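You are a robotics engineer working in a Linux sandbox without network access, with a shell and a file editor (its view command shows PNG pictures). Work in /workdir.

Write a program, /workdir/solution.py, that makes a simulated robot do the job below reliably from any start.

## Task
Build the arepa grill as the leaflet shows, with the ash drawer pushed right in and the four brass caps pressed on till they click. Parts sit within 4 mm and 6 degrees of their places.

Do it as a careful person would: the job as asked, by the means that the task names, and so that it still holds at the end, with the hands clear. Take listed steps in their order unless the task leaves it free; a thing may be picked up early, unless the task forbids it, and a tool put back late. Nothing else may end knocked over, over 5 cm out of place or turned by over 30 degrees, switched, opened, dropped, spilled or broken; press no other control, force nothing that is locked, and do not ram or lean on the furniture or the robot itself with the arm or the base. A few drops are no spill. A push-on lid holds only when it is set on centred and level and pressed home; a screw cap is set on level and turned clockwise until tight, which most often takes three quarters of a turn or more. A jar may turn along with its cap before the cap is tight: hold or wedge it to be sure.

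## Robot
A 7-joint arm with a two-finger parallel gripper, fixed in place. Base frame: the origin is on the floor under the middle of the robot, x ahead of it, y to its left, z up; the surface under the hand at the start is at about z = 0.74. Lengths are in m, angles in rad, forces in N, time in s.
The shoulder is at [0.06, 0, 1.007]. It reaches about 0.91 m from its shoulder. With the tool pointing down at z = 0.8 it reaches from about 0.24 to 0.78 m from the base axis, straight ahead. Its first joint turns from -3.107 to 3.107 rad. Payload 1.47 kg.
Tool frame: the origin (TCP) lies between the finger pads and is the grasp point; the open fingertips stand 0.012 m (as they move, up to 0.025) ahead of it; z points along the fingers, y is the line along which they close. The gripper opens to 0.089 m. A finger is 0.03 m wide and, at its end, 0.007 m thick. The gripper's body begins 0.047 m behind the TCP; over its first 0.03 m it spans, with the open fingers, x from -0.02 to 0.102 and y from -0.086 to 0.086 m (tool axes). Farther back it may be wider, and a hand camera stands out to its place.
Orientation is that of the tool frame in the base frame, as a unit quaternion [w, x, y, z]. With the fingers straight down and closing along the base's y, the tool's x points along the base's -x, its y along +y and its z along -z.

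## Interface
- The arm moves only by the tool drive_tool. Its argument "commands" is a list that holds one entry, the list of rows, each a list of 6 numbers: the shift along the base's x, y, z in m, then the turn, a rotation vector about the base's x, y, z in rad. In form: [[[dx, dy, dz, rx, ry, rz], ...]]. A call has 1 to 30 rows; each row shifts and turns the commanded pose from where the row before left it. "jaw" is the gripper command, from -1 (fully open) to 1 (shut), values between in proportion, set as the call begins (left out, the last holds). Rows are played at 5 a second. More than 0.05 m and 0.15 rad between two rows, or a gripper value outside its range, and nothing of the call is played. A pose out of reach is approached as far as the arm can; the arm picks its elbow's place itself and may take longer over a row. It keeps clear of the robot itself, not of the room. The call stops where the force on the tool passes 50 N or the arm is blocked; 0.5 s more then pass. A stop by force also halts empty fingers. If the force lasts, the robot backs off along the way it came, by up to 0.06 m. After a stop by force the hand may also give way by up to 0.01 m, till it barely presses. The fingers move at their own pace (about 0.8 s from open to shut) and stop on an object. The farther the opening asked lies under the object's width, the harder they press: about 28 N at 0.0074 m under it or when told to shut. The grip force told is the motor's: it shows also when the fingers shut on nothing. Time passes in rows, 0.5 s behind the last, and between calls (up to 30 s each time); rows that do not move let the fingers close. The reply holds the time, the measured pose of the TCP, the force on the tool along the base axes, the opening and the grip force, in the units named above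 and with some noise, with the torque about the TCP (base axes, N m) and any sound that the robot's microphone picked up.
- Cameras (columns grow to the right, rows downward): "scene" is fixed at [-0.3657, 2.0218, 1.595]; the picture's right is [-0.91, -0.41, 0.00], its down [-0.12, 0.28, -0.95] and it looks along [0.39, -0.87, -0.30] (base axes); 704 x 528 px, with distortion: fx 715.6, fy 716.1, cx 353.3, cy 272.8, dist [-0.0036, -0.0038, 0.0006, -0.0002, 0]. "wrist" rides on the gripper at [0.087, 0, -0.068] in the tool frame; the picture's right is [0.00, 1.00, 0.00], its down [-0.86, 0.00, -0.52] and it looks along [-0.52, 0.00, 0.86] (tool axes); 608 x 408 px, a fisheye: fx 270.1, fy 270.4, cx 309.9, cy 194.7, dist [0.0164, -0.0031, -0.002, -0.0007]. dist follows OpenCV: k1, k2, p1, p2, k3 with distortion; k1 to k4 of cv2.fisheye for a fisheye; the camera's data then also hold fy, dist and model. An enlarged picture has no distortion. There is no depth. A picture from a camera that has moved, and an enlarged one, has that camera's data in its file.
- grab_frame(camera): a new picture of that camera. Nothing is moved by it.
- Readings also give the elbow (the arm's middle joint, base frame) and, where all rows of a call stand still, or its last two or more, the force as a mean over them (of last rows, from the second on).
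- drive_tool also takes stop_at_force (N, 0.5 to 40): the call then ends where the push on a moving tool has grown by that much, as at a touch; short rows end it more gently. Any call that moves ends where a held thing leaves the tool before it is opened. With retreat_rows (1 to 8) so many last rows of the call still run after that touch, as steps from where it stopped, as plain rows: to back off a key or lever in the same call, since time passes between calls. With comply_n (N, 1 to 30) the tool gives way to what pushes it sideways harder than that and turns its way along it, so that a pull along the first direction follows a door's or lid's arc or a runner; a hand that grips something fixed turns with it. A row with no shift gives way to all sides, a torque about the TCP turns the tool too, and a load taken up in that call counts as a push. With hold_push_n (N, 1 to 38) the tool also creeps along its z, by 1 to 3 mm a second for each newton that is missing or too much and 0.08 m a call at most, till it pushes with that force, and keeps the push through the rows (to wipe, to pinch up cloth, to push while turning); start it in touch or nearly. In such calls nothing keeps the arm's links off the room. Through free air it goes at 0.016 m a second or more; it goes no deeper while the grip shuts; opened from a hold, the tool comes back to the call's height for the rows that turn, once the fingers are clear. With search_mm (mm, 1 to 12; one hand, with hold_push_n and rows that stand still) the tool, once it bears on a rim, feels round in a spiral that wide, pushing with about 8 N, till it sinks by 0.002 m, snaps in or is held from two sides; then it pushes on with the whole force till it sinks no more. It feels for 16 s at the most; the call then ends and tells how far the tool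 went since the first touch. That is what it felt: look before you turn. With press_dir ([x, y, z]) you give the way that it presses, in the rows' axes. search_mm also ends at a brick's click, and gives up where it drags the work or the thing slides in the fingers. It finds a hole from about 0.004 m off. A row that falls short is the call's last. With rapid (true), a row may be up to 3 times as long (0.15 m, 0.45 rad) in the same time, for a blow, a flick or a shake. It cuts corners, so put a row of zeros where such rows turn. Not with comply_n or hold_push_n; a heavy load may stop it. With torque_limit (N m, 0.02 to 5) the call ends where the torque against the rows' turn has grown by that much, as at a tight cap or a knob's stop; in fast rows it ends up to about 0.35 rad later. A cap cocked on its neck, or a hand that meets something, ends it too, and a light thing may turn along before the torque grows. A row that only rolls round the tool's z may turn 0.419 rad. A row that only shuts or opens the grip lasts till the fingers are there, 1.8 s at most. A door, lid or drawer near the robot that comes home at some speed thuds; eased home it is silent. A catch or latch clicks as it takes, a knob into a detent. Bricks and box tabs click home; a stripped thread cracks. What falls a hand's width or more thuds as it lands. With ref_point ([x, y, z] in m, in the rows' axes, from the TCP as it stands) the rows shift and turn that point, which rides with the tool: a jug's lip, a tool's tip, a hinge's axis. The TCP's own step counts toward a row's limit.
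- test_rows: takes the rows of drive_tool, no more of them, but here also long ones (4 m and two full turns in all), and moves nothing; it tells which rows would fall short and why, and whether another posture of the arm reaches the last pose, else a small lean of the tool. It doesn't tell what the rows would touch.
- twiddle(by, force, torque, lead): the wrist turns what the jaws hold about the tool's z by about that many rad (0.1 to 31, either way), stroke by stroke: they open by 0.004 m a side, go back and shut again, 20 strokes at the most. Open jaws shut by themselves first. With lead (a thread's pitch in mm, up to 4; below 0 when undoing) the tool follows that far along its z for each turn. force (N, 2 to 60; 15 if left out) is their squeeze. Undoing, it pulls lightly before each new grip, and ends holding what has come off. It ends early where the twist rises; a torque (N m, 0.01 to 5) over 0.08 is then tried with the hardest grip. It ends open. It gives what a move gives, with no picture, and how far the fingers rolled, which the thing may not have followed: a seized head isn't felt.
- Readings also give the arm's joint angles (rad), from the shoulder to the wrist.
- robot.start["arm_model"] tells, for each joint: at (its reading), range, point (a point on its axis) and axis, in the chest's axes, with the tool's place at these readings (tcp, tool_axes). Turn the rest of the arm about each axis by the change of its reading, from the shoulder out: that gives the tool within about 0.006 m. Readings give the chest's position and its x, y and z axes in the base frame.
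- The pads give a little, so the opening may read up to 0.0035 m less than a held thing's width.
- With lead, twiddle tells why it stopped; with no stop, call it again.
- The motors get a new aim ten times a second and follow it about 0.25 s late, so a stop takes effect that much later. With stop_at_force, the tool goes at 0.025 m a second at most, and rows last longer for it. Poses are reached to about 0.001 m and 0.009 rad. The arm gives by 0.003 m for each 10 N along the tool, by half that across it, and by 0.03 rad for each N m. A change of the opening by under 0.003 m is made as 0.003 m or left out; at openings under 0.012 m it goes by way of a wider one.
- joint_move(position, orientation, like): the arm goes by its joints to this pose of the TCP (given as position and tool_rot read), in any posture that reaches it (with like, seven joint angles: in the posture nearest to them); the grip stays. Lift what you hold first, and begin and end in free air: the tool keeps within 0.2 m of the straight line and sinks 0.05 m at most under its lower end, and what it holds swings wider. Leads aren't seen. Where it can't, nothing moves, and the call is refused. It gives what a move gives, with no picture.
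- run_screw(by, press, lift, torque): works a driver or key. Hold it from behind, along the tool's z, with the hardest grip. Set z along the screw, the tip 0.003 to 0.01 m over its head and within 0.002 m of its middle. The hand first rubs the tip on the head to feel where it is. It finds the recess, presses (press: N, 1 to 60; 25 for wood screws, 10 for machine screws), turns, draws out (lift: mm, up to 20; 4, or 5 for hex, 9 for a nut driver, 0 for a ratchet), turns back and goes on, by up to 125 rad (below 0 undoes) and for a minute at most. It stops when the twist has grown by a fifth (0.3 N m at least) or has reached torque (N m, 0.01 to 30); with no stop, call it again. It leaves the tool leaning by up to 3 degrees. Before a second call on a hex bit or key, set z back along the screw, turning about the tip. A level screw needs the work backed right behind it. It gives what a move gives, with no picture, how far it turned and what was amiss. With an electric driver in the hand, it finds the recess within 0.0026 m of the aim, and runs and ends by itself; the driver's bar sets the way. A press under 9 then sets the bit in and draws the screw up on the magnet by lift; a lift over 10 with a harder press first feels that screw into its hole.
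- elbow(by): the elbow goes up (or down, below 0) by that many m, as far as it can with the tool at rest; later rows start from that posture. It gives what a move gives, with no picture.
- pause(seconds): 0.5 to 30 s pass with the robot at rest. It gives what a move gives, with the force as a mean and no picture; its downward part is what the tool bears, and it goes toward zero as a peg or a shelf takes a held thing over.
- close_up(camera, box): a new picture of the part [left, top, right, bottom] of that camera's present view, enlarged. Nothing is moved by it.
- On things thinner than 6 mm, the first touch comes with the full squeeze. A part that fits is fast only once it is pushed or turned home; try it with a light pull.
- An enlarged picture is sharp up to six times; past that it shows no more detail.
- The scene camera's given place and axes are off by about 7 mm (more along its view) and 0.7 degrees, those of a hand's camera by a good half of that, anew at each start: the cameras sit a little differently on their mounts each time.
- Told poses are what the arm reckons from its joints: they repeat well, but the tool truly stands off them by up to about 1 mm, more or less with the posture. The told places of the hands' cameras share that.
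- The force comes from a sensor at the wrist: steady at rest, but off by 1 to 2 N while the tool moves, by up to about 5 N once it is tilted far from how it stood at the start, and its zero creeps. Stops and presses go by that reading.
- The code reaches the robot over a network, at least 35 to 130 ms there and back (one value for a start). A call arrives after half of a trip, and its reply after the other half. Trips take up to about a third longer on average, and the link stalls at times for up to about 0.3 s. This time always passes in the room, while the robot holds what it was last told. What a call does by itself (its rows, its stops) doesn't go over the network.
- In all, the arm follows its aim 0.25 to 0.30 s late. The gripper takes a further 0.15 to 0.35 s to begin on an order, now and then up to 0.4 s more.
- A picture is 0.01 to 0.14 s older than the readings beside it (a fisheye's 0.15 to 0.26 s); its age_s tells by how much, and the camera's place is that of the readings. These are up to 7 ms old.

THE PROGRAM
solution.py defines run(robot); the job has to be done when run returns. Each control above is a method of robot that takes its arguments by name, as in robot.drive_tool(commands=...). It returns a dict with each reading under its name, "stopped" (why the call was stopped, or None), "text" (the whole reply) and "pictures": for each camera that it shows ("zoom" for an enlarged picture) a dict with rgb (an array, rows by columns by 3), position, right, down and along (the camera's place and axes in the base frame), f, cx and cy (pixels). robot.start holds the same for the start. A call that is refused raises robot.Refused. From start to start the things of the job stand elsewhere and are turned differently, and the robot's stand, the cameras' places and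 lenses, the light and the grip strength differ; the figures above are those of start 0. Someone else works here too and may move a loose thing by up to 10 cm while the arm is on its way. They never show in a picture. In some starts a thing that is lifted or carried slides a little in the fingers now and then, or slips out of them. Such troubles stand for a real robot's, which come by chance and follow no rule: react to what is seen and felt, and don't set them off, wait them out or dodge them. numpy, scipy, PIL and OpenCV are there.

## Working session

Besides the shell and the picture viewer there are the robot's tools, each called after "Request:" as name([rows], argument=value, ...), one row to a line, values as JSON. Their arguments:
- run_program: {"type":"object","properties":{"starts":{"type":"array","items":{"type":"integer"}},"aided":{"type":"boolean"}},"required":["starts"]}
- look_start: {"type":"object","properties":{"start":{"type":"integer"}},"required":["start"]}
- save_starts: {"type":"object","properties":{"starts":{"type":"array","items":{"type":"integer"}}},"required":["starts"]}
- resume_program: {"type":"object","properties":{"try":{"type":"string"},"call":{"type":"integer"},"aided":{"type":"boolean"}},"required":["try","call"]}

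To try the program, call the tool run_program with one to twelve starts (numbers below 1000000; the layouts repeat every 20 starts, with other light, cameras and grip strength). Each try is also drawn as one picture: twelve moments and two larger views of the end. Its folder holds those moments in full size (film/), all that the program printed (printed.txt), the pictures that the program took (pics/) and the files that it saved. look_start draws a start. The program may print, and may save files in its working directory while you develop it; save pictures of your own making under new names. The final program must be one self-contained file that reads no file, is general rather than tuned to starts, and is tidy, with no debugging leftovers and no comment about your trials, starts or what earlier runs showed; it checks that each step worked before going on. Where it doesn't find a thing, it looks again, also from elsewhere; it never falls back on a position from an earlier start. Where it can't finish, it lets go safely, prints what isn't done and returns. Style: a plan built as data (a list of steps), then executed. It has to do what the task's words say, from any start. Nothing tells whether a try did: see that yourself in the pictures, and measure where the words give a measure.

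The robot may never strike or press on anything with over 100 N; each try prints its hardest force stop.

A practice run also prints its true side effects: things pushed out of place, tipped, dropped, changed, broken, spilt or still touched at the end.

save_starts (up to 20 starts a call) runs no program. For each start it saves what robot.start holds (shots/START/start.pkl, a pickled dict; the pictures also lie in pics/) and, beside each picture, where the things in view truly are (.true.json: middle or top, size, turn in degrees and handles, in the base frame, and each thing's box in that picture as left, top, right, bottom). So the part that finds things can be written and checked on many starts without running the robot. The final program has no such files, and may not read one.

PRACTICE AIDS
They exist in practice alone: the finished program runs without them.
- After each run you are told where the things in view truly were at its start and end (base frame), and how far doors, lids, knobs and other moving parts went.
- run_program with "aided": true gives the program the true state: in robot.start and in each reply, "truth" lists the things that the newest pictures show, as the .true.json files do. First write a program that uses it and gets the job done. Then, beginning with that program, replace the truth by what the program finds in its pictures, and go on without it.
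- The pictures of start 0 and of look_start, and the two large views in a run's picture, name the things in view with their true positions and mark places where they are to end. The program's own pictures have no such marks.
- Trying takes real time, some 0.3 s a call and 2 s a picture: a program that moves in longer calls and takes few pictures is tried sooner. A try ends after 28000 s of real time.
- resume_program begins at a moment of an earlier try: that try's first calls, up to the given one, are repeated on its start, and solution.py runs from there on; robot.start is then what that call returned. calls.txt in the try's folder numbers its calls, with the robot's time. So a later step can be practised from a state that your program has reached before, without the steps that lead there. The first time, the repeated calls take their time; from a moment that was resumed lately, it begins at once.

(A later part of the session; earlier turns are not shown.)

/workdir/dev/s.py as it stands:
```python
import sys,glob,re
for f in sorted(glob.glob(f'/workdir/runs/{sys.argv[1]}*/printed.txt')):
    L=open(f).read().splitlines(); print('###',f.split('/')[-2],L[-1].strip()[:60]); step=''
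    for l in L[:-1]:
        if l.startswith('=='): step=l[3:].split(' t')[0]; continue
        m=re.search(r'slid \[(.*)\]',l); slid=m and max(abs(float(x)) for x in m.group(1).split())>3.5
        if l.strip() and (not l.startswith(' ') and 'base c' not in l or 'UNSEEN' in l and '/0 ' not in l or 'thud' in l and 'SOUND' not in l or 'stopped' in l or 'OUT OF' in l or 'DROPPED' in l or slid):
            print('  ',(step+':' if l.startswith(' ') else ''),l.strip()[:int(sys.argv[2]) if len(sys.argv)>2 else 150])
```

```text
                                                                                                                                                                                                                                                                                                                                                                                                                                                                                                                                                                                                                                                                                                                                                                                                                                                                                                                                                                                                                                                                                                                                                                                                                                                                                                                                                                                                                                                                                                                                                                                                                                                                                                                                                                                                                                                                                                                                              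                                                                                                                                                                                                                                                                                                                                                                                                                                                                                                                                                                                                                    END c480 t942 cpu81 real1851 rss0

start 50: the program ran to its end; ended at 967 s after 499 calls; force stops 0; side effects: none; picture: runs/016_start50/film.png
truly, at the start (base frame, m): grill base middle [0.552, 0.105, 0.757], turned -24.0 degrees; grooved corner post middle [0.435, 0.44, 0.813], turned -90.0 degrees; grooved corner post middle [0.435, 0.386, 0.813], turned -90.0 degrees; grooved corner post middle [0.435, 0.332, 0.813], turned -90.0 degrees; grooved corner post middle [0.435, 0.278, 0.813], turned -90.0 degrees; notched side panel middle [0.689, 0.365, 0.797], turned -90.0 degrees; ledged end panel middle [0.584, 0.365, 0.797], turned -90.0 degrees; notched side panel middle [0.639, 0.365, 0.797], turned -90.0 degrees; ledged end panel middle [0.531, 0.365, 0.797], turned -90.0 degrees; ash drawer middle [0.677, -0.339, 0.749], turned 106.0 degrees; charcoal grate middle [0.649, -0.138, 0.762], turned -18.0 degrees; grill bar middle [0.399, -0.318, 0.765], turned 0.0 degrees; grill bar middle [0.427, -0.318, 0.765], turned 0.0 degrees; grill bar middle [0.453, -0.318, 0.765], turned 0.0 degrees; grill bar middle [0.481, -0.318, 0.765], turned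 0.0 degrees; grill bar middle [0.509, -0.318, 0.765], turned 0.0 degrees
truly, at the end (base frame, m): grill base middle [0.557, 0.066, 0.757], turned -107.0 degrees; grooved corner post middle [0.459, -0.013, 0.815], turned 162.0 degrees; grooved corner post middle [0.521, 0.187, 0.815], turned 163.0 degrees; grooved corner post middle [0.593, -0.055, 0.815], turned -107.0 degrees; grooved corner post middle [0.655, 0.145, 0.816], turned -107.0 degrees; notched side panel middle [0.49, 0.087, 0.821], turned -107.0 degrees; ledged end panel middle [0.525, -0.034, 0.821], turned 163.0 degrees; notched side panel middle [0.624, 0.045, 0.821], turned -108.0 degrees; ledged end panel middle [0.587, 0.167, 0.821], turned 162.0 degrees; ash drawer middle [0.542, 0.071, 0.761], turned -107.0 degrees; charcoal grate middle [0.557, 0.065, 0.828], turned 72.0 degrees; grill bar middle [0.44, -0.214, 0.76], turned -8.0 degrees; grill bar middle [0.571, 0.109, 0.863], turned 73.0 degrees; grill bar middle [0.562, 0.081, 0.863], turned 73.0 degrees; grill bar middle [0.482, -0.1, 0.747], turned 72.0 degrees; grill bar middle [0.544, 0.024, 0.863], turned 73.0 degrees
                                                                                                                                                                                                                                                                                                                                                                                                                                                                                                                                                                                                                                                                                                                                                                                                                                                                                                                                                                                                                                                                                                                                                                                                                                                                     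                                                                                                                                                                                                                                                                                                                                                                                                                                                                                                                                                                                                                                                                                                                                                                                                                                                                                                                                                                                                                                                                                                                                                                                                                                                                                             END c499 t967 cpu82 real1847 rss0

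start 53: the program ran to its end; ended at 748 s after 414 calls; force stops 1, the hardest at 58 N; side effects: none; picture: runs/016_start53/film.png
truly, at the start (base frame, m): grill base middle [0.66, -0.035, 0.757], turned 167.0 degrees; grooved corner post middle [0.535, 0.34, 0.813], turned -90.0 degrees; grooved corner post middle [0.535, 0.286, 0.813], turned -90.0 degrees; grooved corner post middle [0.535, 0.232, 0.813], turned -90.0 degrees; grooved corner post middle [0.535, 0.178, 0.813], turned -90.0 degrees; notched side panel middle [0.789, 0.265, 0.797], turned -90.0 degrees; ledged end panel middle [0.684, 0.265, 0.797], turned -90.0 degrees; notched side panel middle [0.739, 0.265, 0.797], turned -90.0 degrees; ledged end panel middle [0.631, 0.265, 0.797], turned -90.0 degrees; ash drawer middle [0.777, -0.49, 0.749], turned 123.0 degrees; charcoal grate middle [0.727, -0.242, 0.762], turned -1.0 degrees; grill bar middle [0.499, -0.418, 0.765], turned 0.0 degrees; grill bar middle [0.527, -0.418, 0.765], turned 0.0 degrees; grill bar middle [0.553, -0.418, 0.765], turned 0.0 degrees; grill bar middle [0.581, -0.418, 0.765], turned 0.0 degrees; grill bar middle [0.609, -0.418, 0.765], turned 0.0 degrees
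truly, at the end (base frame, m): grill base middle [0.595, -0.027, 0.757], turned -79.0 degrees; grooved corner post middle [0.561, 0.17, 0.761], turned 92.0 degrees; grooved corner post middle [0.442, 0.222, 0.751], turned -9.0 degrees; grooved corner post middle [0.605, 0.115, 0.751], turned -77.0 degrees; grooved corner post middle [0.535, 0.178, 0.813], turned -92.0 degrees; notched side panel middle [0.789, 0.265, 0.797], turned -90.0 degrees; ledged end panel middle [0.687, 0.265, 0.797], turned -90.0 degrees; notched side panel middle [0.74, 0.27, 0.775], turned -90.0 degrees; ledged end panel middle [0.627, 0.2, 0.769], turned -89.0 degrees; ash drawer middle [0.777, -0.49, 0.749], turned 123.0 degrees; charcoal grate middle [0.711, -0.27, 0.762], turned -1.0 degrees; grill bar middle [0.552, -0.115, 0.765], turned 67.0 degrees; grill bar middle [0.582, -0.011, 0.765], turned 64.0 degrees; grill bar middle [0.553, -0.418, 0.765], turned 0.0 degrees; grill bar middle [0.581, -0.418, 0.765], turned 0.0 degrees; grill bar middle [0.609, -0.418, 0.765], turned 0.0 degrees
                                                                                                                                                                                                                                                                                                                                                                                                                                                                                                                                                                                                                                                                                                                                                                                                                                                                                                                                                                                                                                                                                                                                                                                                                                                                                                                                                         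                                                                                                                                                                                                                                                                                                                                                                                                                                                                                                                                                                                                                                                                                                                                                                                                                                                                                                                                                                                                                                                                                                                                                                                                         END c414 t748 cpu62 real1369 rss0

start 54: the program ran to its end; ended at 1318 s after 744 calls; force stops 0; side effects: none; picture: runs/016_start54/film.png
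truly, at the start (base frame, m): grill base middle [0.53, -0.059, 0.757], turned -89.0 degrees; grooved corner post middle [0.385, 0.29, 0.813], turned -90.0 degrees; grooved corner post middle [0.385, 0.236, 0.813], turned -90.0 degrees; grooved corner post middle [0.385, 0.182, 0.813], turned -90.0 degrees; grooved corner post middle [0.385, 0.128, 0.813], turned -90.0 degrees; notched side panel middle [0.639, 0.215, 0.797], turned -90.0 degrees; ledged end panel middle [0.534, 0.215, 0.797], turned -90.0 degrees; notched side panel middle [0.589, 0.215, 0.797], turned -90.0 degrees; ledged end panel middle [0.481, 0.215, 0.797], turned -90.0 degrees; ash drawer middle [0.757, -0.491, 0.749], turned -21.0 degrees; charcoal grate middle [0.571, -0.301, 0.762], turned 7.0 degrees; grill bar middle [0.349, -0.468, 0.765], turned 0.0 degrees; grill bar middle [0.377, -0.468, 0.765], turned 0.0 degrees; grill bar middle [0.403, -0.468, 0.765], turned 0.0 degrees; grill bar middle [0.431, -0.468, 0.765], turned 0.0 degrees; grill bar middle [0.459, -0.468, 0.765], turned 0.0 degrees
truly, at the end (base frame, m): grill base middle [0.568, -0.066, 0.757], turned -80.0 degrees; grooved corner post middle [0.385, 0.29, 0.813], turned -90.0 degrees; grooved corner post middle [0.385, 0.236, 0.813], turned -90.0 degrees; grooved corner post middle [0.385, 0.182, 0.813], turned -90.0 degrees; grooved corner post middle [0.385, 0.128, 0.813], turned -90.0 degrees; notched side panel middle [0.639, 0.215, 0.797], turned -90.0 degrees; ledged end panel middle [0.534, 0.215, 0.797], turned -90.0 degrees; notched side panel middle [0.589, 0.215, 0.797], turned -90.0 degrees; ledged end panel middle [0.481, 0.215, 0.797], turned -90.0 degrees; ash drawer middle [0.757, -0.491,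 0.749], turned -21.0 degrees; charcoal grate middle [0.571, -0.301, 0.762], turned 7.0 degrees; grill bar middle [0.349, -0.468, 0.765], turned 0.0 degrees; grill bar middle [0.377, -0.468, 0.765], turned 0.0 degrees; grill bar middle [0.403, -0.468, 0.765], turned 0.0 degrees; grill bar middle [0.431, -0.468, 0.765], turned 0.0 degrees; grill bar middle [0.459, -0.468, 0.765], turned 0.0 degrees
                                                                                                                                                                                                                                                                                                                                                                                                                                                                                                                                                                                                                                                                                                                                                                                                                                                                                                                                                                                                                                                                                                                                                                                                                                                                                                                                                                                                                                                                                                                                                                                                                                                                                                                                                                                                                                                                                                                                                                                                                                                                               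                                                                                                                                                                                                                                                                                                                                                                                                                                                                                 END c744 t1318 cpu206 real2313 rss0

start 56: the program ran to its end; ended at 899 s after 490 calls; force stops 0; side effects: ag post on the floor; picture: runs/016_start56/film.png
truly, at the start (base frame, m): grill base middle [0.519, 0.028, 0.757], turned 5.0 degrees; grooved corner post middle [0.385, 0.34, 0.813], turned -90.0 degrees; grooved corner post middle [0.385, 0.286, 0.813], turned -90.0 degrees; grooved corner post middle [0.385, 0.232, 0.813], turned -90.0 degrees; grooved corner post middle [0.385, 0.178, 0.813], turned -90.0 degrees; notched side panel middle [0.639, 0.265, 0.797], turned -90.0 degrees; ledged end panel middle [0.534, 0.265, 0.797], turned -90.0 degrees; notched side panel middle [0.589, 0.265, 0.797], turned -90.0 degrees; ledged end panel middle [0.481, 0.265, 0.797], turned -90.0 degrees; ash drawer middle [0.712, -0.455, 0.749], turned 82.0 degrees; charcoal grate middle [0.572, -0.181, 0.762], turned 22.0 degrees; grill bar middle [0.349, -0.418, 0.765], turned 0.0 degrees; grill bar middle [0.377, -0.418, 0.765], turned 0.0 degrees; grill bar middle [0.403, -0.418, 0.765], turned 0.0 degrees; grill bar middle [0.431, -0.418, 0.765], turned 0.0 degrees; grill bar middle [0.459, -0.418, 0.765], turned 0.0 degrees
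truly, at the end (base frame, m): grill base middle [0.447, -0.036, 0.757], turned -54.0 degrees; grooved corner post middle [0.338, 0.396, 0.751], turned 78.0 degrees; grooved corner post middle [0.567, -0.08, 0.816], turned -54.0 degrees; grooved corner post middle [0.443, 0.091, 0.815], turned -54.0 degrees; notched side panel middle [0.642, 0.265, 0.797], turned -90.0 degrees; ledged end panel middle [0.513, -0.043, 0.768], turned -132.0 degrees; notched side panel middle [0.493, 0.128, 0.758], turned 137.0 degrees; ledged end panel middle [0.379, 0.081, 0.765], turned -85.0 degrees; ash drawer middle [0.41, -0.216, 0.781], turned 47.0 degrees; charcoal grate middle [0.506, -0.112, 0.805], turned 111.0 degrees; grill bar middle [0.349, -0.418, 0.765], turned 0.0 degrees; grill bar middle [0.377, -0.418, 0.765], turned 0.0 degrees; grill bar middle [0.403, -0.418, 0.765], turned 0.0 degrees; grill bar middle [0.431, -0.418, 0.765], turned 0.0 degrees; grill bar middle [0.459, -0.418, 0.765], turned 0.0 degrees; grill bar middle [0.487, -0.418, 0.765], turned 0.0 degrees
                                                                                                                                                                                                                                                                                                                                                                                                                                                                                                                                                                                                                                                                                                                                                                                                                                                                                                                                                                                                                                                                                                                                                                                                                                                                                                                                                             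                                                                                                                                                                                                                                                                                                                                                                                                                                                                                                                                                                                                                                                                                                                                                                                                                                                                                                                                                                                                                                                                                                                                                                                                     END c490 t899 cpu85 real1608 rss0

start 58: the program ran to its end; ended at 770 s after 439 calls; force stops 0; side effects: ag bar on the floor; picture: runs/016_start58/film.png
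truly, at the start (base frame, m): grill base middle [0.704, -0.039, 0.757], turned 106.0 degrees; grooved corner post middle [0.535, 0.34, 0.813], turned -90.0 degrees; grooved corner post middle [0.535, 0.286, 0.813], turned -90.0 degrees; grooved corner post middle [0.535, 0.232, 0.813], turned -90.0 degrees; grooved corner post middle [0.535, 0.178, 0.813], turned -90.0 degrees; notched side panel middle [0.789, 0.265, 0.797], turned -90.0 degrees; ledged end panel middle [0.684, 0.265, 0.797], turned -90.0 degrees; notched side panel middle [0.739, 0.265, 0.797], turned -90.0 degrees; ledged end panel middle [0.631, 0.265, 0.797], turned -90.0 degrees; ash drawer middle [0.808, -0.428, 0.749], turned -97.0 degrees; charcoal grate middle [0.699, -0.258, 0.762], turned -1.0 degrees; grill bar middle [0.499, -0.418, 0.765], turned 0.0 degrees; grill bar middle [0.527, -0.418, 0.765], turned 0.0 degrees; grill bar middle [0.553, -0.418, 0.765], turned 0.0 degrees; grill bar middle [0.581, -0.418, 0.765], turned 0.0 degrees; grill bar middle [0.609, -0.418, 0.765], turned 0.0 degrees
truly, at the end (base frame, m): grill base middle [0.58, -0.026, 0.757], turned -72.0 degrees; grooved corner post middle [0.472, 0.226, 0.751], turned -58.0 degrees; grooved corner post middle [0.535, 0.286, 0.813], turned -90.0 degrees; grooved corner post middle [0.704, -0.136, 0.773], turned 108.0 degrees; grooved corner post middle [0.603, 0.132, 0.751], turned -90.0 degrees; notched side panel middle [0.789, 0.265, 0.797], turned -90.0 degrees; ledged end panel middle [0.684, 0.265, 0.797], turned -90.0 degrees; notched side panel middle [0.761, 0.094, 0.747], turned -166.0 degrees; ledged end panel middle [0.591, 0.124, 0.773], turned -147.0 degrees; ash drawer middle [0.808, -0.428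, 0.749], turned -97.0 degrees; charcoal grate middle [0.699, -0.258, 0.762], turned -1.0 degrees; grill bar middle [0.289, -0.053, 0.03], turned -49.0 degrees; grill bar middle [0.542, -0.238, 0.748], turned 35.0 degrees; grill bar middle [0.553, -0.418, 0.765], turned 0.0 degrees; grill bar middle [0.581, -0.418, 0.765], turned 0.0 degrees; grill bar middle [0.609, -0.418, 0.765], turned 0.0 degrees
                                                                                                                                                                                                                                                                                                                                                                                                                                                                                                                                                                                                                                                                                                                                                                                                                                                                                                                                                                                                                                                                                                                                                                                                                                                                                                                                                                                                                                                                                                                                                                                                                                                                                                                                                                                                                                                                                                                                                                                                                                                                           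                                                                                                                                                                                                                                                                                                                                                                                                                                                                                       END c439 t770 cpu72 real1453 rss0
```

```bash
cd /workdir; ls; ls dev src; wc -l src/*
```

```text
__pycache__
data
dev
mk.sh
mont.py
pics
runs
shots
show.py
solution.py
src
start0
dev:
b1.py
dp.py
dr.py
e1.py
e2.py
e3.py
e4.py
e5.py
e6.py
e7.py
ed.py
err6.npy
h1.py
h2.py
h3.py
j.py
m1.py
m2.py
m3.py
m4.py
mini.py
resume.py
s.py
spy.py
t1.py
t2.py
t3.py
t4.py
t5.py
tools.py
tx.py
v.py

src:
10_geom.py
20_models.py
30_vision.py
35_bench.py
40_arm.py
45_scene.py
50_job.py
  175 src/10_geom.py
  137 src/20_models.py
  221 src/30_vision.py
  151 src/35_bench.py
  164 src/40_arm.py
  304 src/45_scene.py
  505 src/50_job.py
 1657 total
```

```bash
cd /workdir; python dev/s.py 016 170 | head -150
```

```text
### 016_start40 END c595 t1110 cpu97 real2073 rss0
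    ROLE 3
   finding: c11 t19 at [520.0 219.5 1109.5] F[0.3 0.9 0.1] w88.8 None  OUT OF REACH
   finding: s2 c28 rack sup 0.26>0.25/937 UNSEEN d[2.3 -0.1 0.0][0.0 0.0 -0.4]
   finding: s6 c34 holder sup 0.32>0.39/357 UNSEEN d[0.5 21.4 0.0][0.0 0.0 0.1]
   base c36: c50 t109 at [606.0 79.9 770.3] F[-2.2 -0.9 5.9] w70.9 stopped in row 5: the held thing left the tool; the commanded pose is now the measured one
   base c36: c51 t110 at [604.5 81.6 768.1] F[-1.3 0.7 2.4] w79.6 stopped in row 4: the held thing left the tool; the commanded pose is now the measured one
   base c36: c54 t116 at [605.3 81.6 826.0] F[-0.2 0.1 0.6] w83.6 None  OUT OF REACH
   base c36: c69 t143 at [625.8 8.0 771.9] F[-0.5 0.1 2.0] w65.7 stopped in row 2: the held thing left the tool; the commanded pose is now the measured one
   base c36: s27 c84 base sup 0.18>0.24/671 UNSEEN d[9.5 0.4 0.0][0.0 0.0 0.1] vs truth [-88.7 12.9 4.0] yaw 0.5 tilt 0
   base c36: s28 c87 base sup 0.28>0.29/833 UNSEEN d[9.0 5.7 0.0][0.0 0.0 -0.3] vs truth [-83.3 12.6 4.0] yaw 0.1 tilt 0
   base c36: c120 t239 at [594.7 75.3 772.1] F[0.6 0.0 2.3] w66.0 stopped in row 8: the held thing left the tool; the commanded pose is now the measured one
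   base c36: c139 t274 at [605.1 -76.0 774.3] F[-0.1 0.6 4.0] w72.8 stopped in row 4: the held thing left the tool; the commanded pose is now the measured one
   base c36: c140 t275 at [604.2 -76.9 773.0] F[-0.5 0.0 1.7] w60.5 stopped in row 3: the held thing left the tool; the commanded pose is now the measured one
   base c36: c176 t338 at [568.4 -68.3 773.0] F[-0.5 0.2 3.2] w66.8 stopped in row 6: the held thing left the tool; the commanded pose is now the measured one
   base c36: c177 t339 at [569.1 -68.7 772.1] F[-0.1 0.0 0.7] w70.5 stopped in row 2: the held thing left the tool; the commanded pose is now the measured one
   drawer 1 of 1 c319: c333 t643 at [553.3 -534.3 821.7] F[0.2 -0.4 0.2] w26.0 None  OUT OF REACH
   DROP cap 2 of 4 522 1000.3: c531 t1018 at [562.8 -157.7 914.6] F[-0.1 -0.4 0.6] w32.8 None {'heard': 'thud'}
   DROP cap 2 of 4 522 1000.3: new keys {'heard': 'thud'}
### 016_start41 END c478 t926 cpu92 real1841 rss0
    ROLE 3
   finding: c11 t19 at [520.0 219.5 1109.5] F[0.2 0.2 0.0] w88.8 None  OUT OF REACH
   finding: c20 t40 at [612.2 -96.3 959.8] F[0.3 -0.1 0.4] w88.8 None  OUT OF REACH
   finding: s2 c29 rack sup 0.28>0.28/970 UNSEEN d[0.1 -0.5 0.0][0.0 0.0 -0.3]
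   finding: s5 c35 holder sup 0.35>0.35/356 UNSEEN d[-0.3 -8.0 0.0][0.0 0.0 0.6]
   base c37: c52 t116 at [529.2 -65.6 772.4] F[0.4 -1.8 0.3] w70.4 stopped in row 5: the held thing left the tool; the commanded pose is now the measured one
   base c37: c53 t117 at [528.9 -65.5 771.5] F[0.0 -0.1 -0.2] w70.4 stopped in row 3: the held thing left the tool; the commanded pose is now the measured one
   base c37: c71 t151 at [607.6 -7.5 770.7] F[0.4 -0.3 3.9] w72.0 stopped in row 2: the held thing left the tool; the commanded pose is now the measured one
   base c37: c72 t152 at [606.7 -8.3 769.9] F[-0.5 0.2 2.7] w69.7 stopped in row 4: the held thing left the tool; the commanded pose is now the measured one
   base c37: c90 t188 at [640.7 -36.7 770.0] F[0.2 0.0 0.1] w70.4 stopped in row 9: the held thing left the tool; the commanded pose is now the measured one
   base c37: c111 t227 at [660.0 -93.5 769.3] F[0.7 -1.6 0.3] w72.0 stopped in row 10: the held thing left the tool; the commanded pose is now the measured one
   base c37: c112 t227 at [660.1 -93.2 771.2] F[0.3 0.6 2.0] w64.9 stopped in row 2: the held thing left the tool; the commanded pose is now the measured one
   drawer 1 of 1 c291: c304 t590 at [414.8 453.7 811.0] F[0.0 0.1 0.2] w26.0 None  OUT OF REACH
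   drawer 1 of 1 c291: c318 t623 at [334.8 -156.2 947.6] F[0.7 0.6 -2.0] w29.9 None  OUT OF REACH
   DROP cap 1 of 4 455 884.2: s111 c458 cap sup 0.33>0.39/154 UNSEEN d[3.3 6.4 -0.9][0.0 0.0 -0.0]
    harness: the cap was not where it had been
    harness: the fingers met something
    harness: the fingers met something
    harness: the fingers met something
### 016_start42 END c574 t1092 cpu102 real2023 rss0
    ROLE 4
   finding: s2 c29 rack sup 0.26>0.26/962 UNSEEN d[1.3 -0.4 0.0][0.0 0.0 -0.2]
   finding: s5 c35 holder sup 0.36>0.36/363 UNSEEN d[6.3 13.1 0.0][0.0 0.0 -0.1]
   base c37: c67 t147 at [609.6 -8.2 770.5] F[0.6 2.1 2.0] w68.8 stopped in row 2: the held thing left the tool; the commanded pose is now the measured one
   base c37: c68 t148 at [608.9 -9.4 769.6] F[0.0 -0.2 0.0] w74.0 stopped in row 2: the held thing left the tool; the commanded pose is now the measured one
   base c37: c87 t187 at [624.0 -13.6 771.4] F[-0.3 -0.1 0.2] w69.6 stopped in row 2: the held thing left the tool; the commanded pose is now the measured one
   base c37: c122 t256 at [635.4 -31.8 770.7] F[0.8 -0.3 2.2] w74.4 stopped in row 3: the held thing left the tool; the commanded pose is now the measured one
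   base c37: c123 t257 at [633.6 -31.6 771.0] F[0.1 -0.3 0.3] w70.3 stopped in row 3: the held thing left the tool; the commanded pose is now the measured one
   base c37: c143 t299 at [643.2 -114.8 771.3] F[-2.4 -0.1 4.2] w64.3 stopped in row 10: the held thing left the tool; the commanded pose is now the measured one
   base c37: c165 t338 at [606.6 -153.3 770.4] F[-1.1 -0.5 0.3] w69.6 stopped in row 2: the held thing left the tool; the commanded pose is now the measured one
   drawer 1 of 1 c339: c355 t708 at [328.9 -151.5 947.8] F[-0.1 0.1 -1.9] w30.0 None  OUT OF REACH
   grate 1 of 1 c369: s103 c378 grate (held) sup 0.56>0.83>0.83/462 d[-0.3 0.8 6.5][0.2 0.1 -0.5] vs truth [0.0 0.1 -0.1] yaw 0.8 tilt 0 slid [-0.3 0.9 6.4]
   DROP bar 1 of 6 383 769.0: c403 t803 at [324.1 -320.5 978.5] F[-0.2 -0.6 -0.4] w88.8 None  OUT OF REACH
   DROP cap 1 of 4 495 969.9: c504 t984 at [313.6 -190.5 780.4] F[0.2 -0.5 0.1] w0.0 stopped in row 1: the held thing left the tool; the commanded pose is now the measured one
    harness: the fingers met something
### 016_start43 END c485 t942 cpu81 real1795 rss0
    ROLE 4
   finding: c11 t19 at [520.1 -219.9 1109.7] F[0.2 -0.1 0.0] w88.7 None  OUT OF REACH
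   finding: s2 c28 rack sup 0.29>0.29/954 UNSEEN d[4.2 0.4 0.0][0.0 0.0 -0.5]
   finding: s6 c34 holder sup 0.35>0.33/364 UNSEEN d[-5.5 4.8 0.0][0.0 0.0 -0.2]
   base c36: c65 t148 at [595.5 -73.7 771.4] F[0.6 0.0 -0.3] w70.0 stopped in row 2: the held thing left the tool; the commanded pose is now the measured one
   base c36: c84 t188 at [635.8 -26.7 770.9] F[0.2 0.5 -0.2] w70.4 stopped in row 6: the held thing left the tool; the commanded pose is now the measured one
   base c36: c105 t224 at [634.9 -8.6 770.7] F[-3.9 0.7 1.9] w71.2 stopped in row 2: the held thing left the tool; the commanded pose is now the measured one
   base c36: c106 t226 at [635.6 -7.2 771.9] F[0.4 0.4 -0.5] w70.0 stopped in row 2: the held thing left the tool; the commanded pose is now the measured one
   DROP bar 6 of 6 401 806.0: c409 t825 at [586.9 -153.0 921.9] F[0.9 -0.0 -0.8] w15.1 None {'heard': 'thud'}
   DROP bar 6 of 6 401 806.0: new keys {'heard': 'thud'}
    harness: the fingers met something
   DROP cap 4 of 4 477 930.3: s98 c479 cap sup 0.16>0.17/173 UNSEEN d[-2.9 5.3 -0.3][0.0 0.0 0.0]
   DROP cap 4 of 4 477 930.3: s99 c482 cap sup 0.27>0.24/60 UNSEEN d[-4.5 4.3 0.0][0.0 0.0 0.6]
    harness: the cap was not where it had been
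### 016_start44 END c354 t635 cpu47 real1200 rss0
    ROLE 2
   finding: s2 c29 rack sup 0.25>0.25/946 UNSEEN d[2.8 -1.9 0.0][0.0 0.0 -0.4]
   finding: c30 t78 at [452.6 222.7 960.0] F[0.0 -0.1 0.0] w89.0 None  OUT OF REACH
   finding: s6 c36 holder sup 0.32>0.34/356 UNSEEN d[3.0 22.3 0.0][0.0 0.0 0.2]
   base c38: c105 t207 at [602.0 -105.5 772.1] F[-1.1 2.5 2.1] w67.5 stopped in row 3: the held thing left the tool; the commanded pose is now the measured one
   base c38: c106 t208 at [602.2 -104.7 771.5] F[0.3 1.0 1.4] w70.4 stopped in row 3: the held thing left the tool; the commanded pose is now the measured one
   DROP post 3 of 4 147 278.9: c162 t305 at [373.0 197.0 979.8] F[-0.1 -0.2 -0.1] w89.0 None  OUT OF REACH
   DROP side panel 1 of 2 197 358.6: c206 t382 at [634.0 19.5 983.3] F[0.3 -0.1 0.1] w8.0 None {'heard': 'thud'}
   DROP side panel 1 of 2 197 358.6: new keys {'heard': 'thud'}
   DROP end panel 1 of 2 243 440.2: c252 t458 at [501.9 191.4 951.7] F[0.3 -0.0 0.1] w8.0 None {'heard': 'thud'}
### 016_start46 END c380 t696 cpu80 real1322 rss0
    ROLE 1
   finding: s2 c29 rack sup 0.27>0.27/911 UNSEEN d[4.6 0.3 0.0][0.0 0.0 -0.8]
   finding: s5 c35 holder sup 0.39>0.37/370 UNSEEN d[1.9 -2.7 0.0][0.0 0.0 -0.1]
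   base c37: c83 t180 at [440.0 53.9 772.4] F[-1.1 0.4 4.5] w71.6 stopped in row 6: the held thing left the tool; the commanded pose is now the measured one
   base c37: c84 t181 at [439.5 55.1 769.9] F[-0.3 0.4 -0.3] w80.0 stopped in row 4: the held thing left the tool; the commanded pose is now the measured one
   base c37: c102 t218 at [476.3 17.9 776.7] F[1.0 -0.2 1.3] w4.8 stopped in row 6: the force on the tool passed its limit at 50 N (the readings are from after the stop); the commande
   base c37: c103 t218 at [476.0 18.6 777.5] F[0.9 -0.3 2.5] w26.0 stopped in row 1: the force on the tool passed its limit at 50 N (the readings are from after the stop); the command
   base c37: c120 t254 at [490.3 19.3 777.1] F[-1.1 1.0 -0.3] w4.8 stopped in row 5: the force on the tool passed its limit at 50 N (the readings are from after the stop); the command
   DROP post 2 of 4 174 356.4: c175 t358 at [299.5 277.6 979.9] F[0.1 0.0 -0.5] w88.8 None  OUT OF REACH
### 016_start47 END c480 t942 cpu81 real1851 rss0
    ROLE 3
   finding: s2 c29 rack sup 0.27>0.27/995 UNSEEN d[3.4 0.2 0.0][0.0 0.0 -0.4]
   finding: s6 c35 holder sup 0.25>0.30/360 UNSEEN d[-20.6 -27.1 0.0][0.0 0.0 0.0]
    base: the fingers did not close on the part
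   base c53: s17 c57 grate sup 0.32>0.36/413 UNSEEN d[27.0 -33.1 0.0][0.0 0.0 -1.8] vs truth [-51.7 18.0 -0.7] yaw 0.6 tilt 0
   base c53: s20 c61 grate sup 0.25>0.43/432 UNSEEN d[25.4 -40.1 0.0][0.0 0.0 -1.5] vs truth [-53.2 11.0 -0.7] yaw 0.9 tilt 0
   base c53: c88 t183 at [663.1 -154.7 772.3] F[0.3 -0.3 0.2] w70.5 stopped in row 3: the held thing left the tool; the commanded pose is now the measured one
   base c53: c92 t189 at [663.0 -156.4 830.4] F[0.0 0.5 0.1] w74.4 None  OUT OF REACH
   drawer 1 of 1 c272: c302 t597 at [412.9 -145.1 946.9] F[0.2 0.4 -2.2] w30.0 None  OUT OF REACH
   DROP bar 6 of 6 421 840.9: c427 t853 at [541.4 -481.1 811.5] F[0.3 0.0 0.8] w0.0 stopped in row 4: the held thing left the tool; the commanded pose is now the measured one
    harness: the fingers met something
    harness: the fingers met something
    harness: the fingers met something
### 016_start50 END c499 t967 cpu82 real1847 rss0
    ROLE 4
   finding: c11 t20 at [519.7 219.2 1109.8] F[-0.3 -0.2 -0.1] w88.7 None  OUT OF REACH
   finding: c26 t68 at [552.2 104.3 816.2] F[-0.2 0.3 0.1] w0.0 None  OUT OF REACH
   finding: s2 c29 rack sup 0.29>0.29/918 UNSEEN d[4.2 0.3 0.0][0.0 0.0 -0.6]
   finding: s5 c35 holder sup 0.34>0.34/369 UNSEEN d[6.5 0.1 0.0][0.0 0.0 -0.7]
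   base c37: c76 t164 at [351.0 -84.1 959.7] F[-0.3 0.1 0.1] w88.4 None  OUT OF REACH
   base c37: c86 t184 at [472.7 104.4 771.6] F[-0.2 1.2 2.2] w69.2 stopped in row 4: the held thing left the tool; the commanded pose is now the measured one
   base c37: c87 t185 at [472.3 103.6 770.6] F[-0.5 -0.7 1.8] w70.7 stopped in row 3: the held thing left the tool; the commanded pose is now the measured one
   drawer 1 of 1 c256: c282 t577 at [407.3 112.2 948.5] F[0.0 0.2 -2.5] w29.9 None  OUT OF REACH
   DROP cap 1 of 4 435 863.0: c446 t882 at [482.3 2.7 925.0] F[0.2 0.1 -0.1] w32.8 None {'heard': 'thud'}
   DROP cap 1 of 4 435 863.0: new keys {'heard': 'thud'}
    harness: the fingers met something
    harness: the fingers met something
### 016_start53 END c414 t748 cpu62 real1369 rss0
    ROLE 1
   finding: s2 c29 rack sup 0.26>0.26/951 UNSEEN d[2.2 0.8 0.0][0.0 0.0 0.1]
   finding: s5 c35 holder sup 0.27>0.29/355 UNSEEN d[-15.0 -4.4 0.0][0.0 0.0 0.0]
   base c37: c113 t234 at [729.8 10.9 771.4] F[-0.1 0.1 0.0] w65.9 stopped in row 2: the held thing left the tool; the commanded pose is now the measured one
   base c37: c130 t262 at [692.6 30.7 772.7] F[0.3 0.6 -0.2] w70.0 stopped in row 3: the held thing left the tool; the commanded pose is now the measured one
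   base c37: c143 t281 at [423.3 113.2 959.5] F[0.9 0.7 0.4] w88.8 None  OUT OF REACH
   base c37: c151 t299 at [689.1 -56.9 771.7] F[0.3 1.2 -0.6] w65.7 stopped in row 3: the held thing left the tool; the commanded pose is now the measured one
   base c37: c170 t335 at [679.1 -34.0 772.7] F[1.1 0.6 0.6] w66.8 stopped in row 2: the held thing left the tool; the commanded pose is now the measured one
   base c37: c190 t369 at [659.4 -16.1 770.8] F[0.5 0.4 -0.1] w70.0 stopped in row 3: the held thing left the tool; the commanded pose is now the measured one
   DROP post 3 of 4 262 491.6: c270 t508 at [515.0 132.1 897.0] F[0.6 0.0 1.5] w26.5 None {'heard': 'thud'}
   DROP post 3 of 4 262 491.6: new keys {'heard': 'thud'}
   DROP post 3 of 4 262 491.6: c275 t516 at [430.8 197.5 978.8] F[1.4 0.4 1.1] w88.8 None  OUT OF REACH
   DROP post 4 of 4 285 528.8: c293 t546 at [536.5 190.6 900.7] F[1.2 6.1 -0.5] w22.0 stopped in row 10: the force on the tool passed its limit at 58 N (the readings are from after the stop); the comma
   DROP cap 1 of 4 401 724.4: s69 c404 cap sup 0.25>0.25/173 UNSEEN d[-2.4 2.7 -0.1][0.0 0.0 0.0]
    harness: the cap was not where it had been
   DROP cap 2 of 4 407 735.6: c408 t737 at [423.8 130.9 959.7] F[1.1 0.9 0.7] w88.8 None  OUT OF REACH
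   DROP cap 2 of 4 407 735.6: s71 c411 cap sup 0.26>0.22/154 UNSEEN d[6.2 -4.3 -0.1][0.0 0.0 -0.0]
    harness: the cap was not where it had been
### 016_start54 END c744 t1318 cpu206 real2313 rss0
    ROLE 1
   finding: s2 c27 rack sup 0.26>0.26/975 UNSEEN d[4.7 1.9 0.0][0.0 0.0 -0.9]
   finding: c28 t76 at [448.3 183.4 959.5] F[-0.1 0.3 -0.2] w88.9 None  OUT OF REACH
   finding: s5 c34 holder sup 0.30>0.30/357 UNSEEN d[-8.7 -12.9 0.0][0.0 0.0 -0.1]
   base c227: c287 t535 at [633.5 -59.0 770.6] F[-0.6 -0.2 1.9] w71.8 stopped in row 3: the held thing left the tool; the commanded pose is now the measured one
   base c227: c288 t536 at [633.3 -56.6 768.7] F[0.1 0.6 -0.8] w80.2 stopped in row 3: the held thing left the tool; the commanded pose is now the measured one
   base c570: c708 t1252 at [499.5 -56.9 960.3] F[0.0 0.6 0.1] w88.9 None  OUT OF REACH
### 016_start56 END c490 t899 cpu85 real1608 rss0
    ROLE 2
   finding: c11 t20 at [520.0 219.5 1110.7] F[-0.4 0.2 0.2] w88.8 None  OUT OF REACH
   finding: s2 c28 rack sup 0.28>0.28/967 UNSEEN d[4.8 0.4 0.0][0.0 0.0 -0.8]Exception ignored on flushing sys.stdout:
BrokenPipeError: [Errno 32] Broken pipe
```

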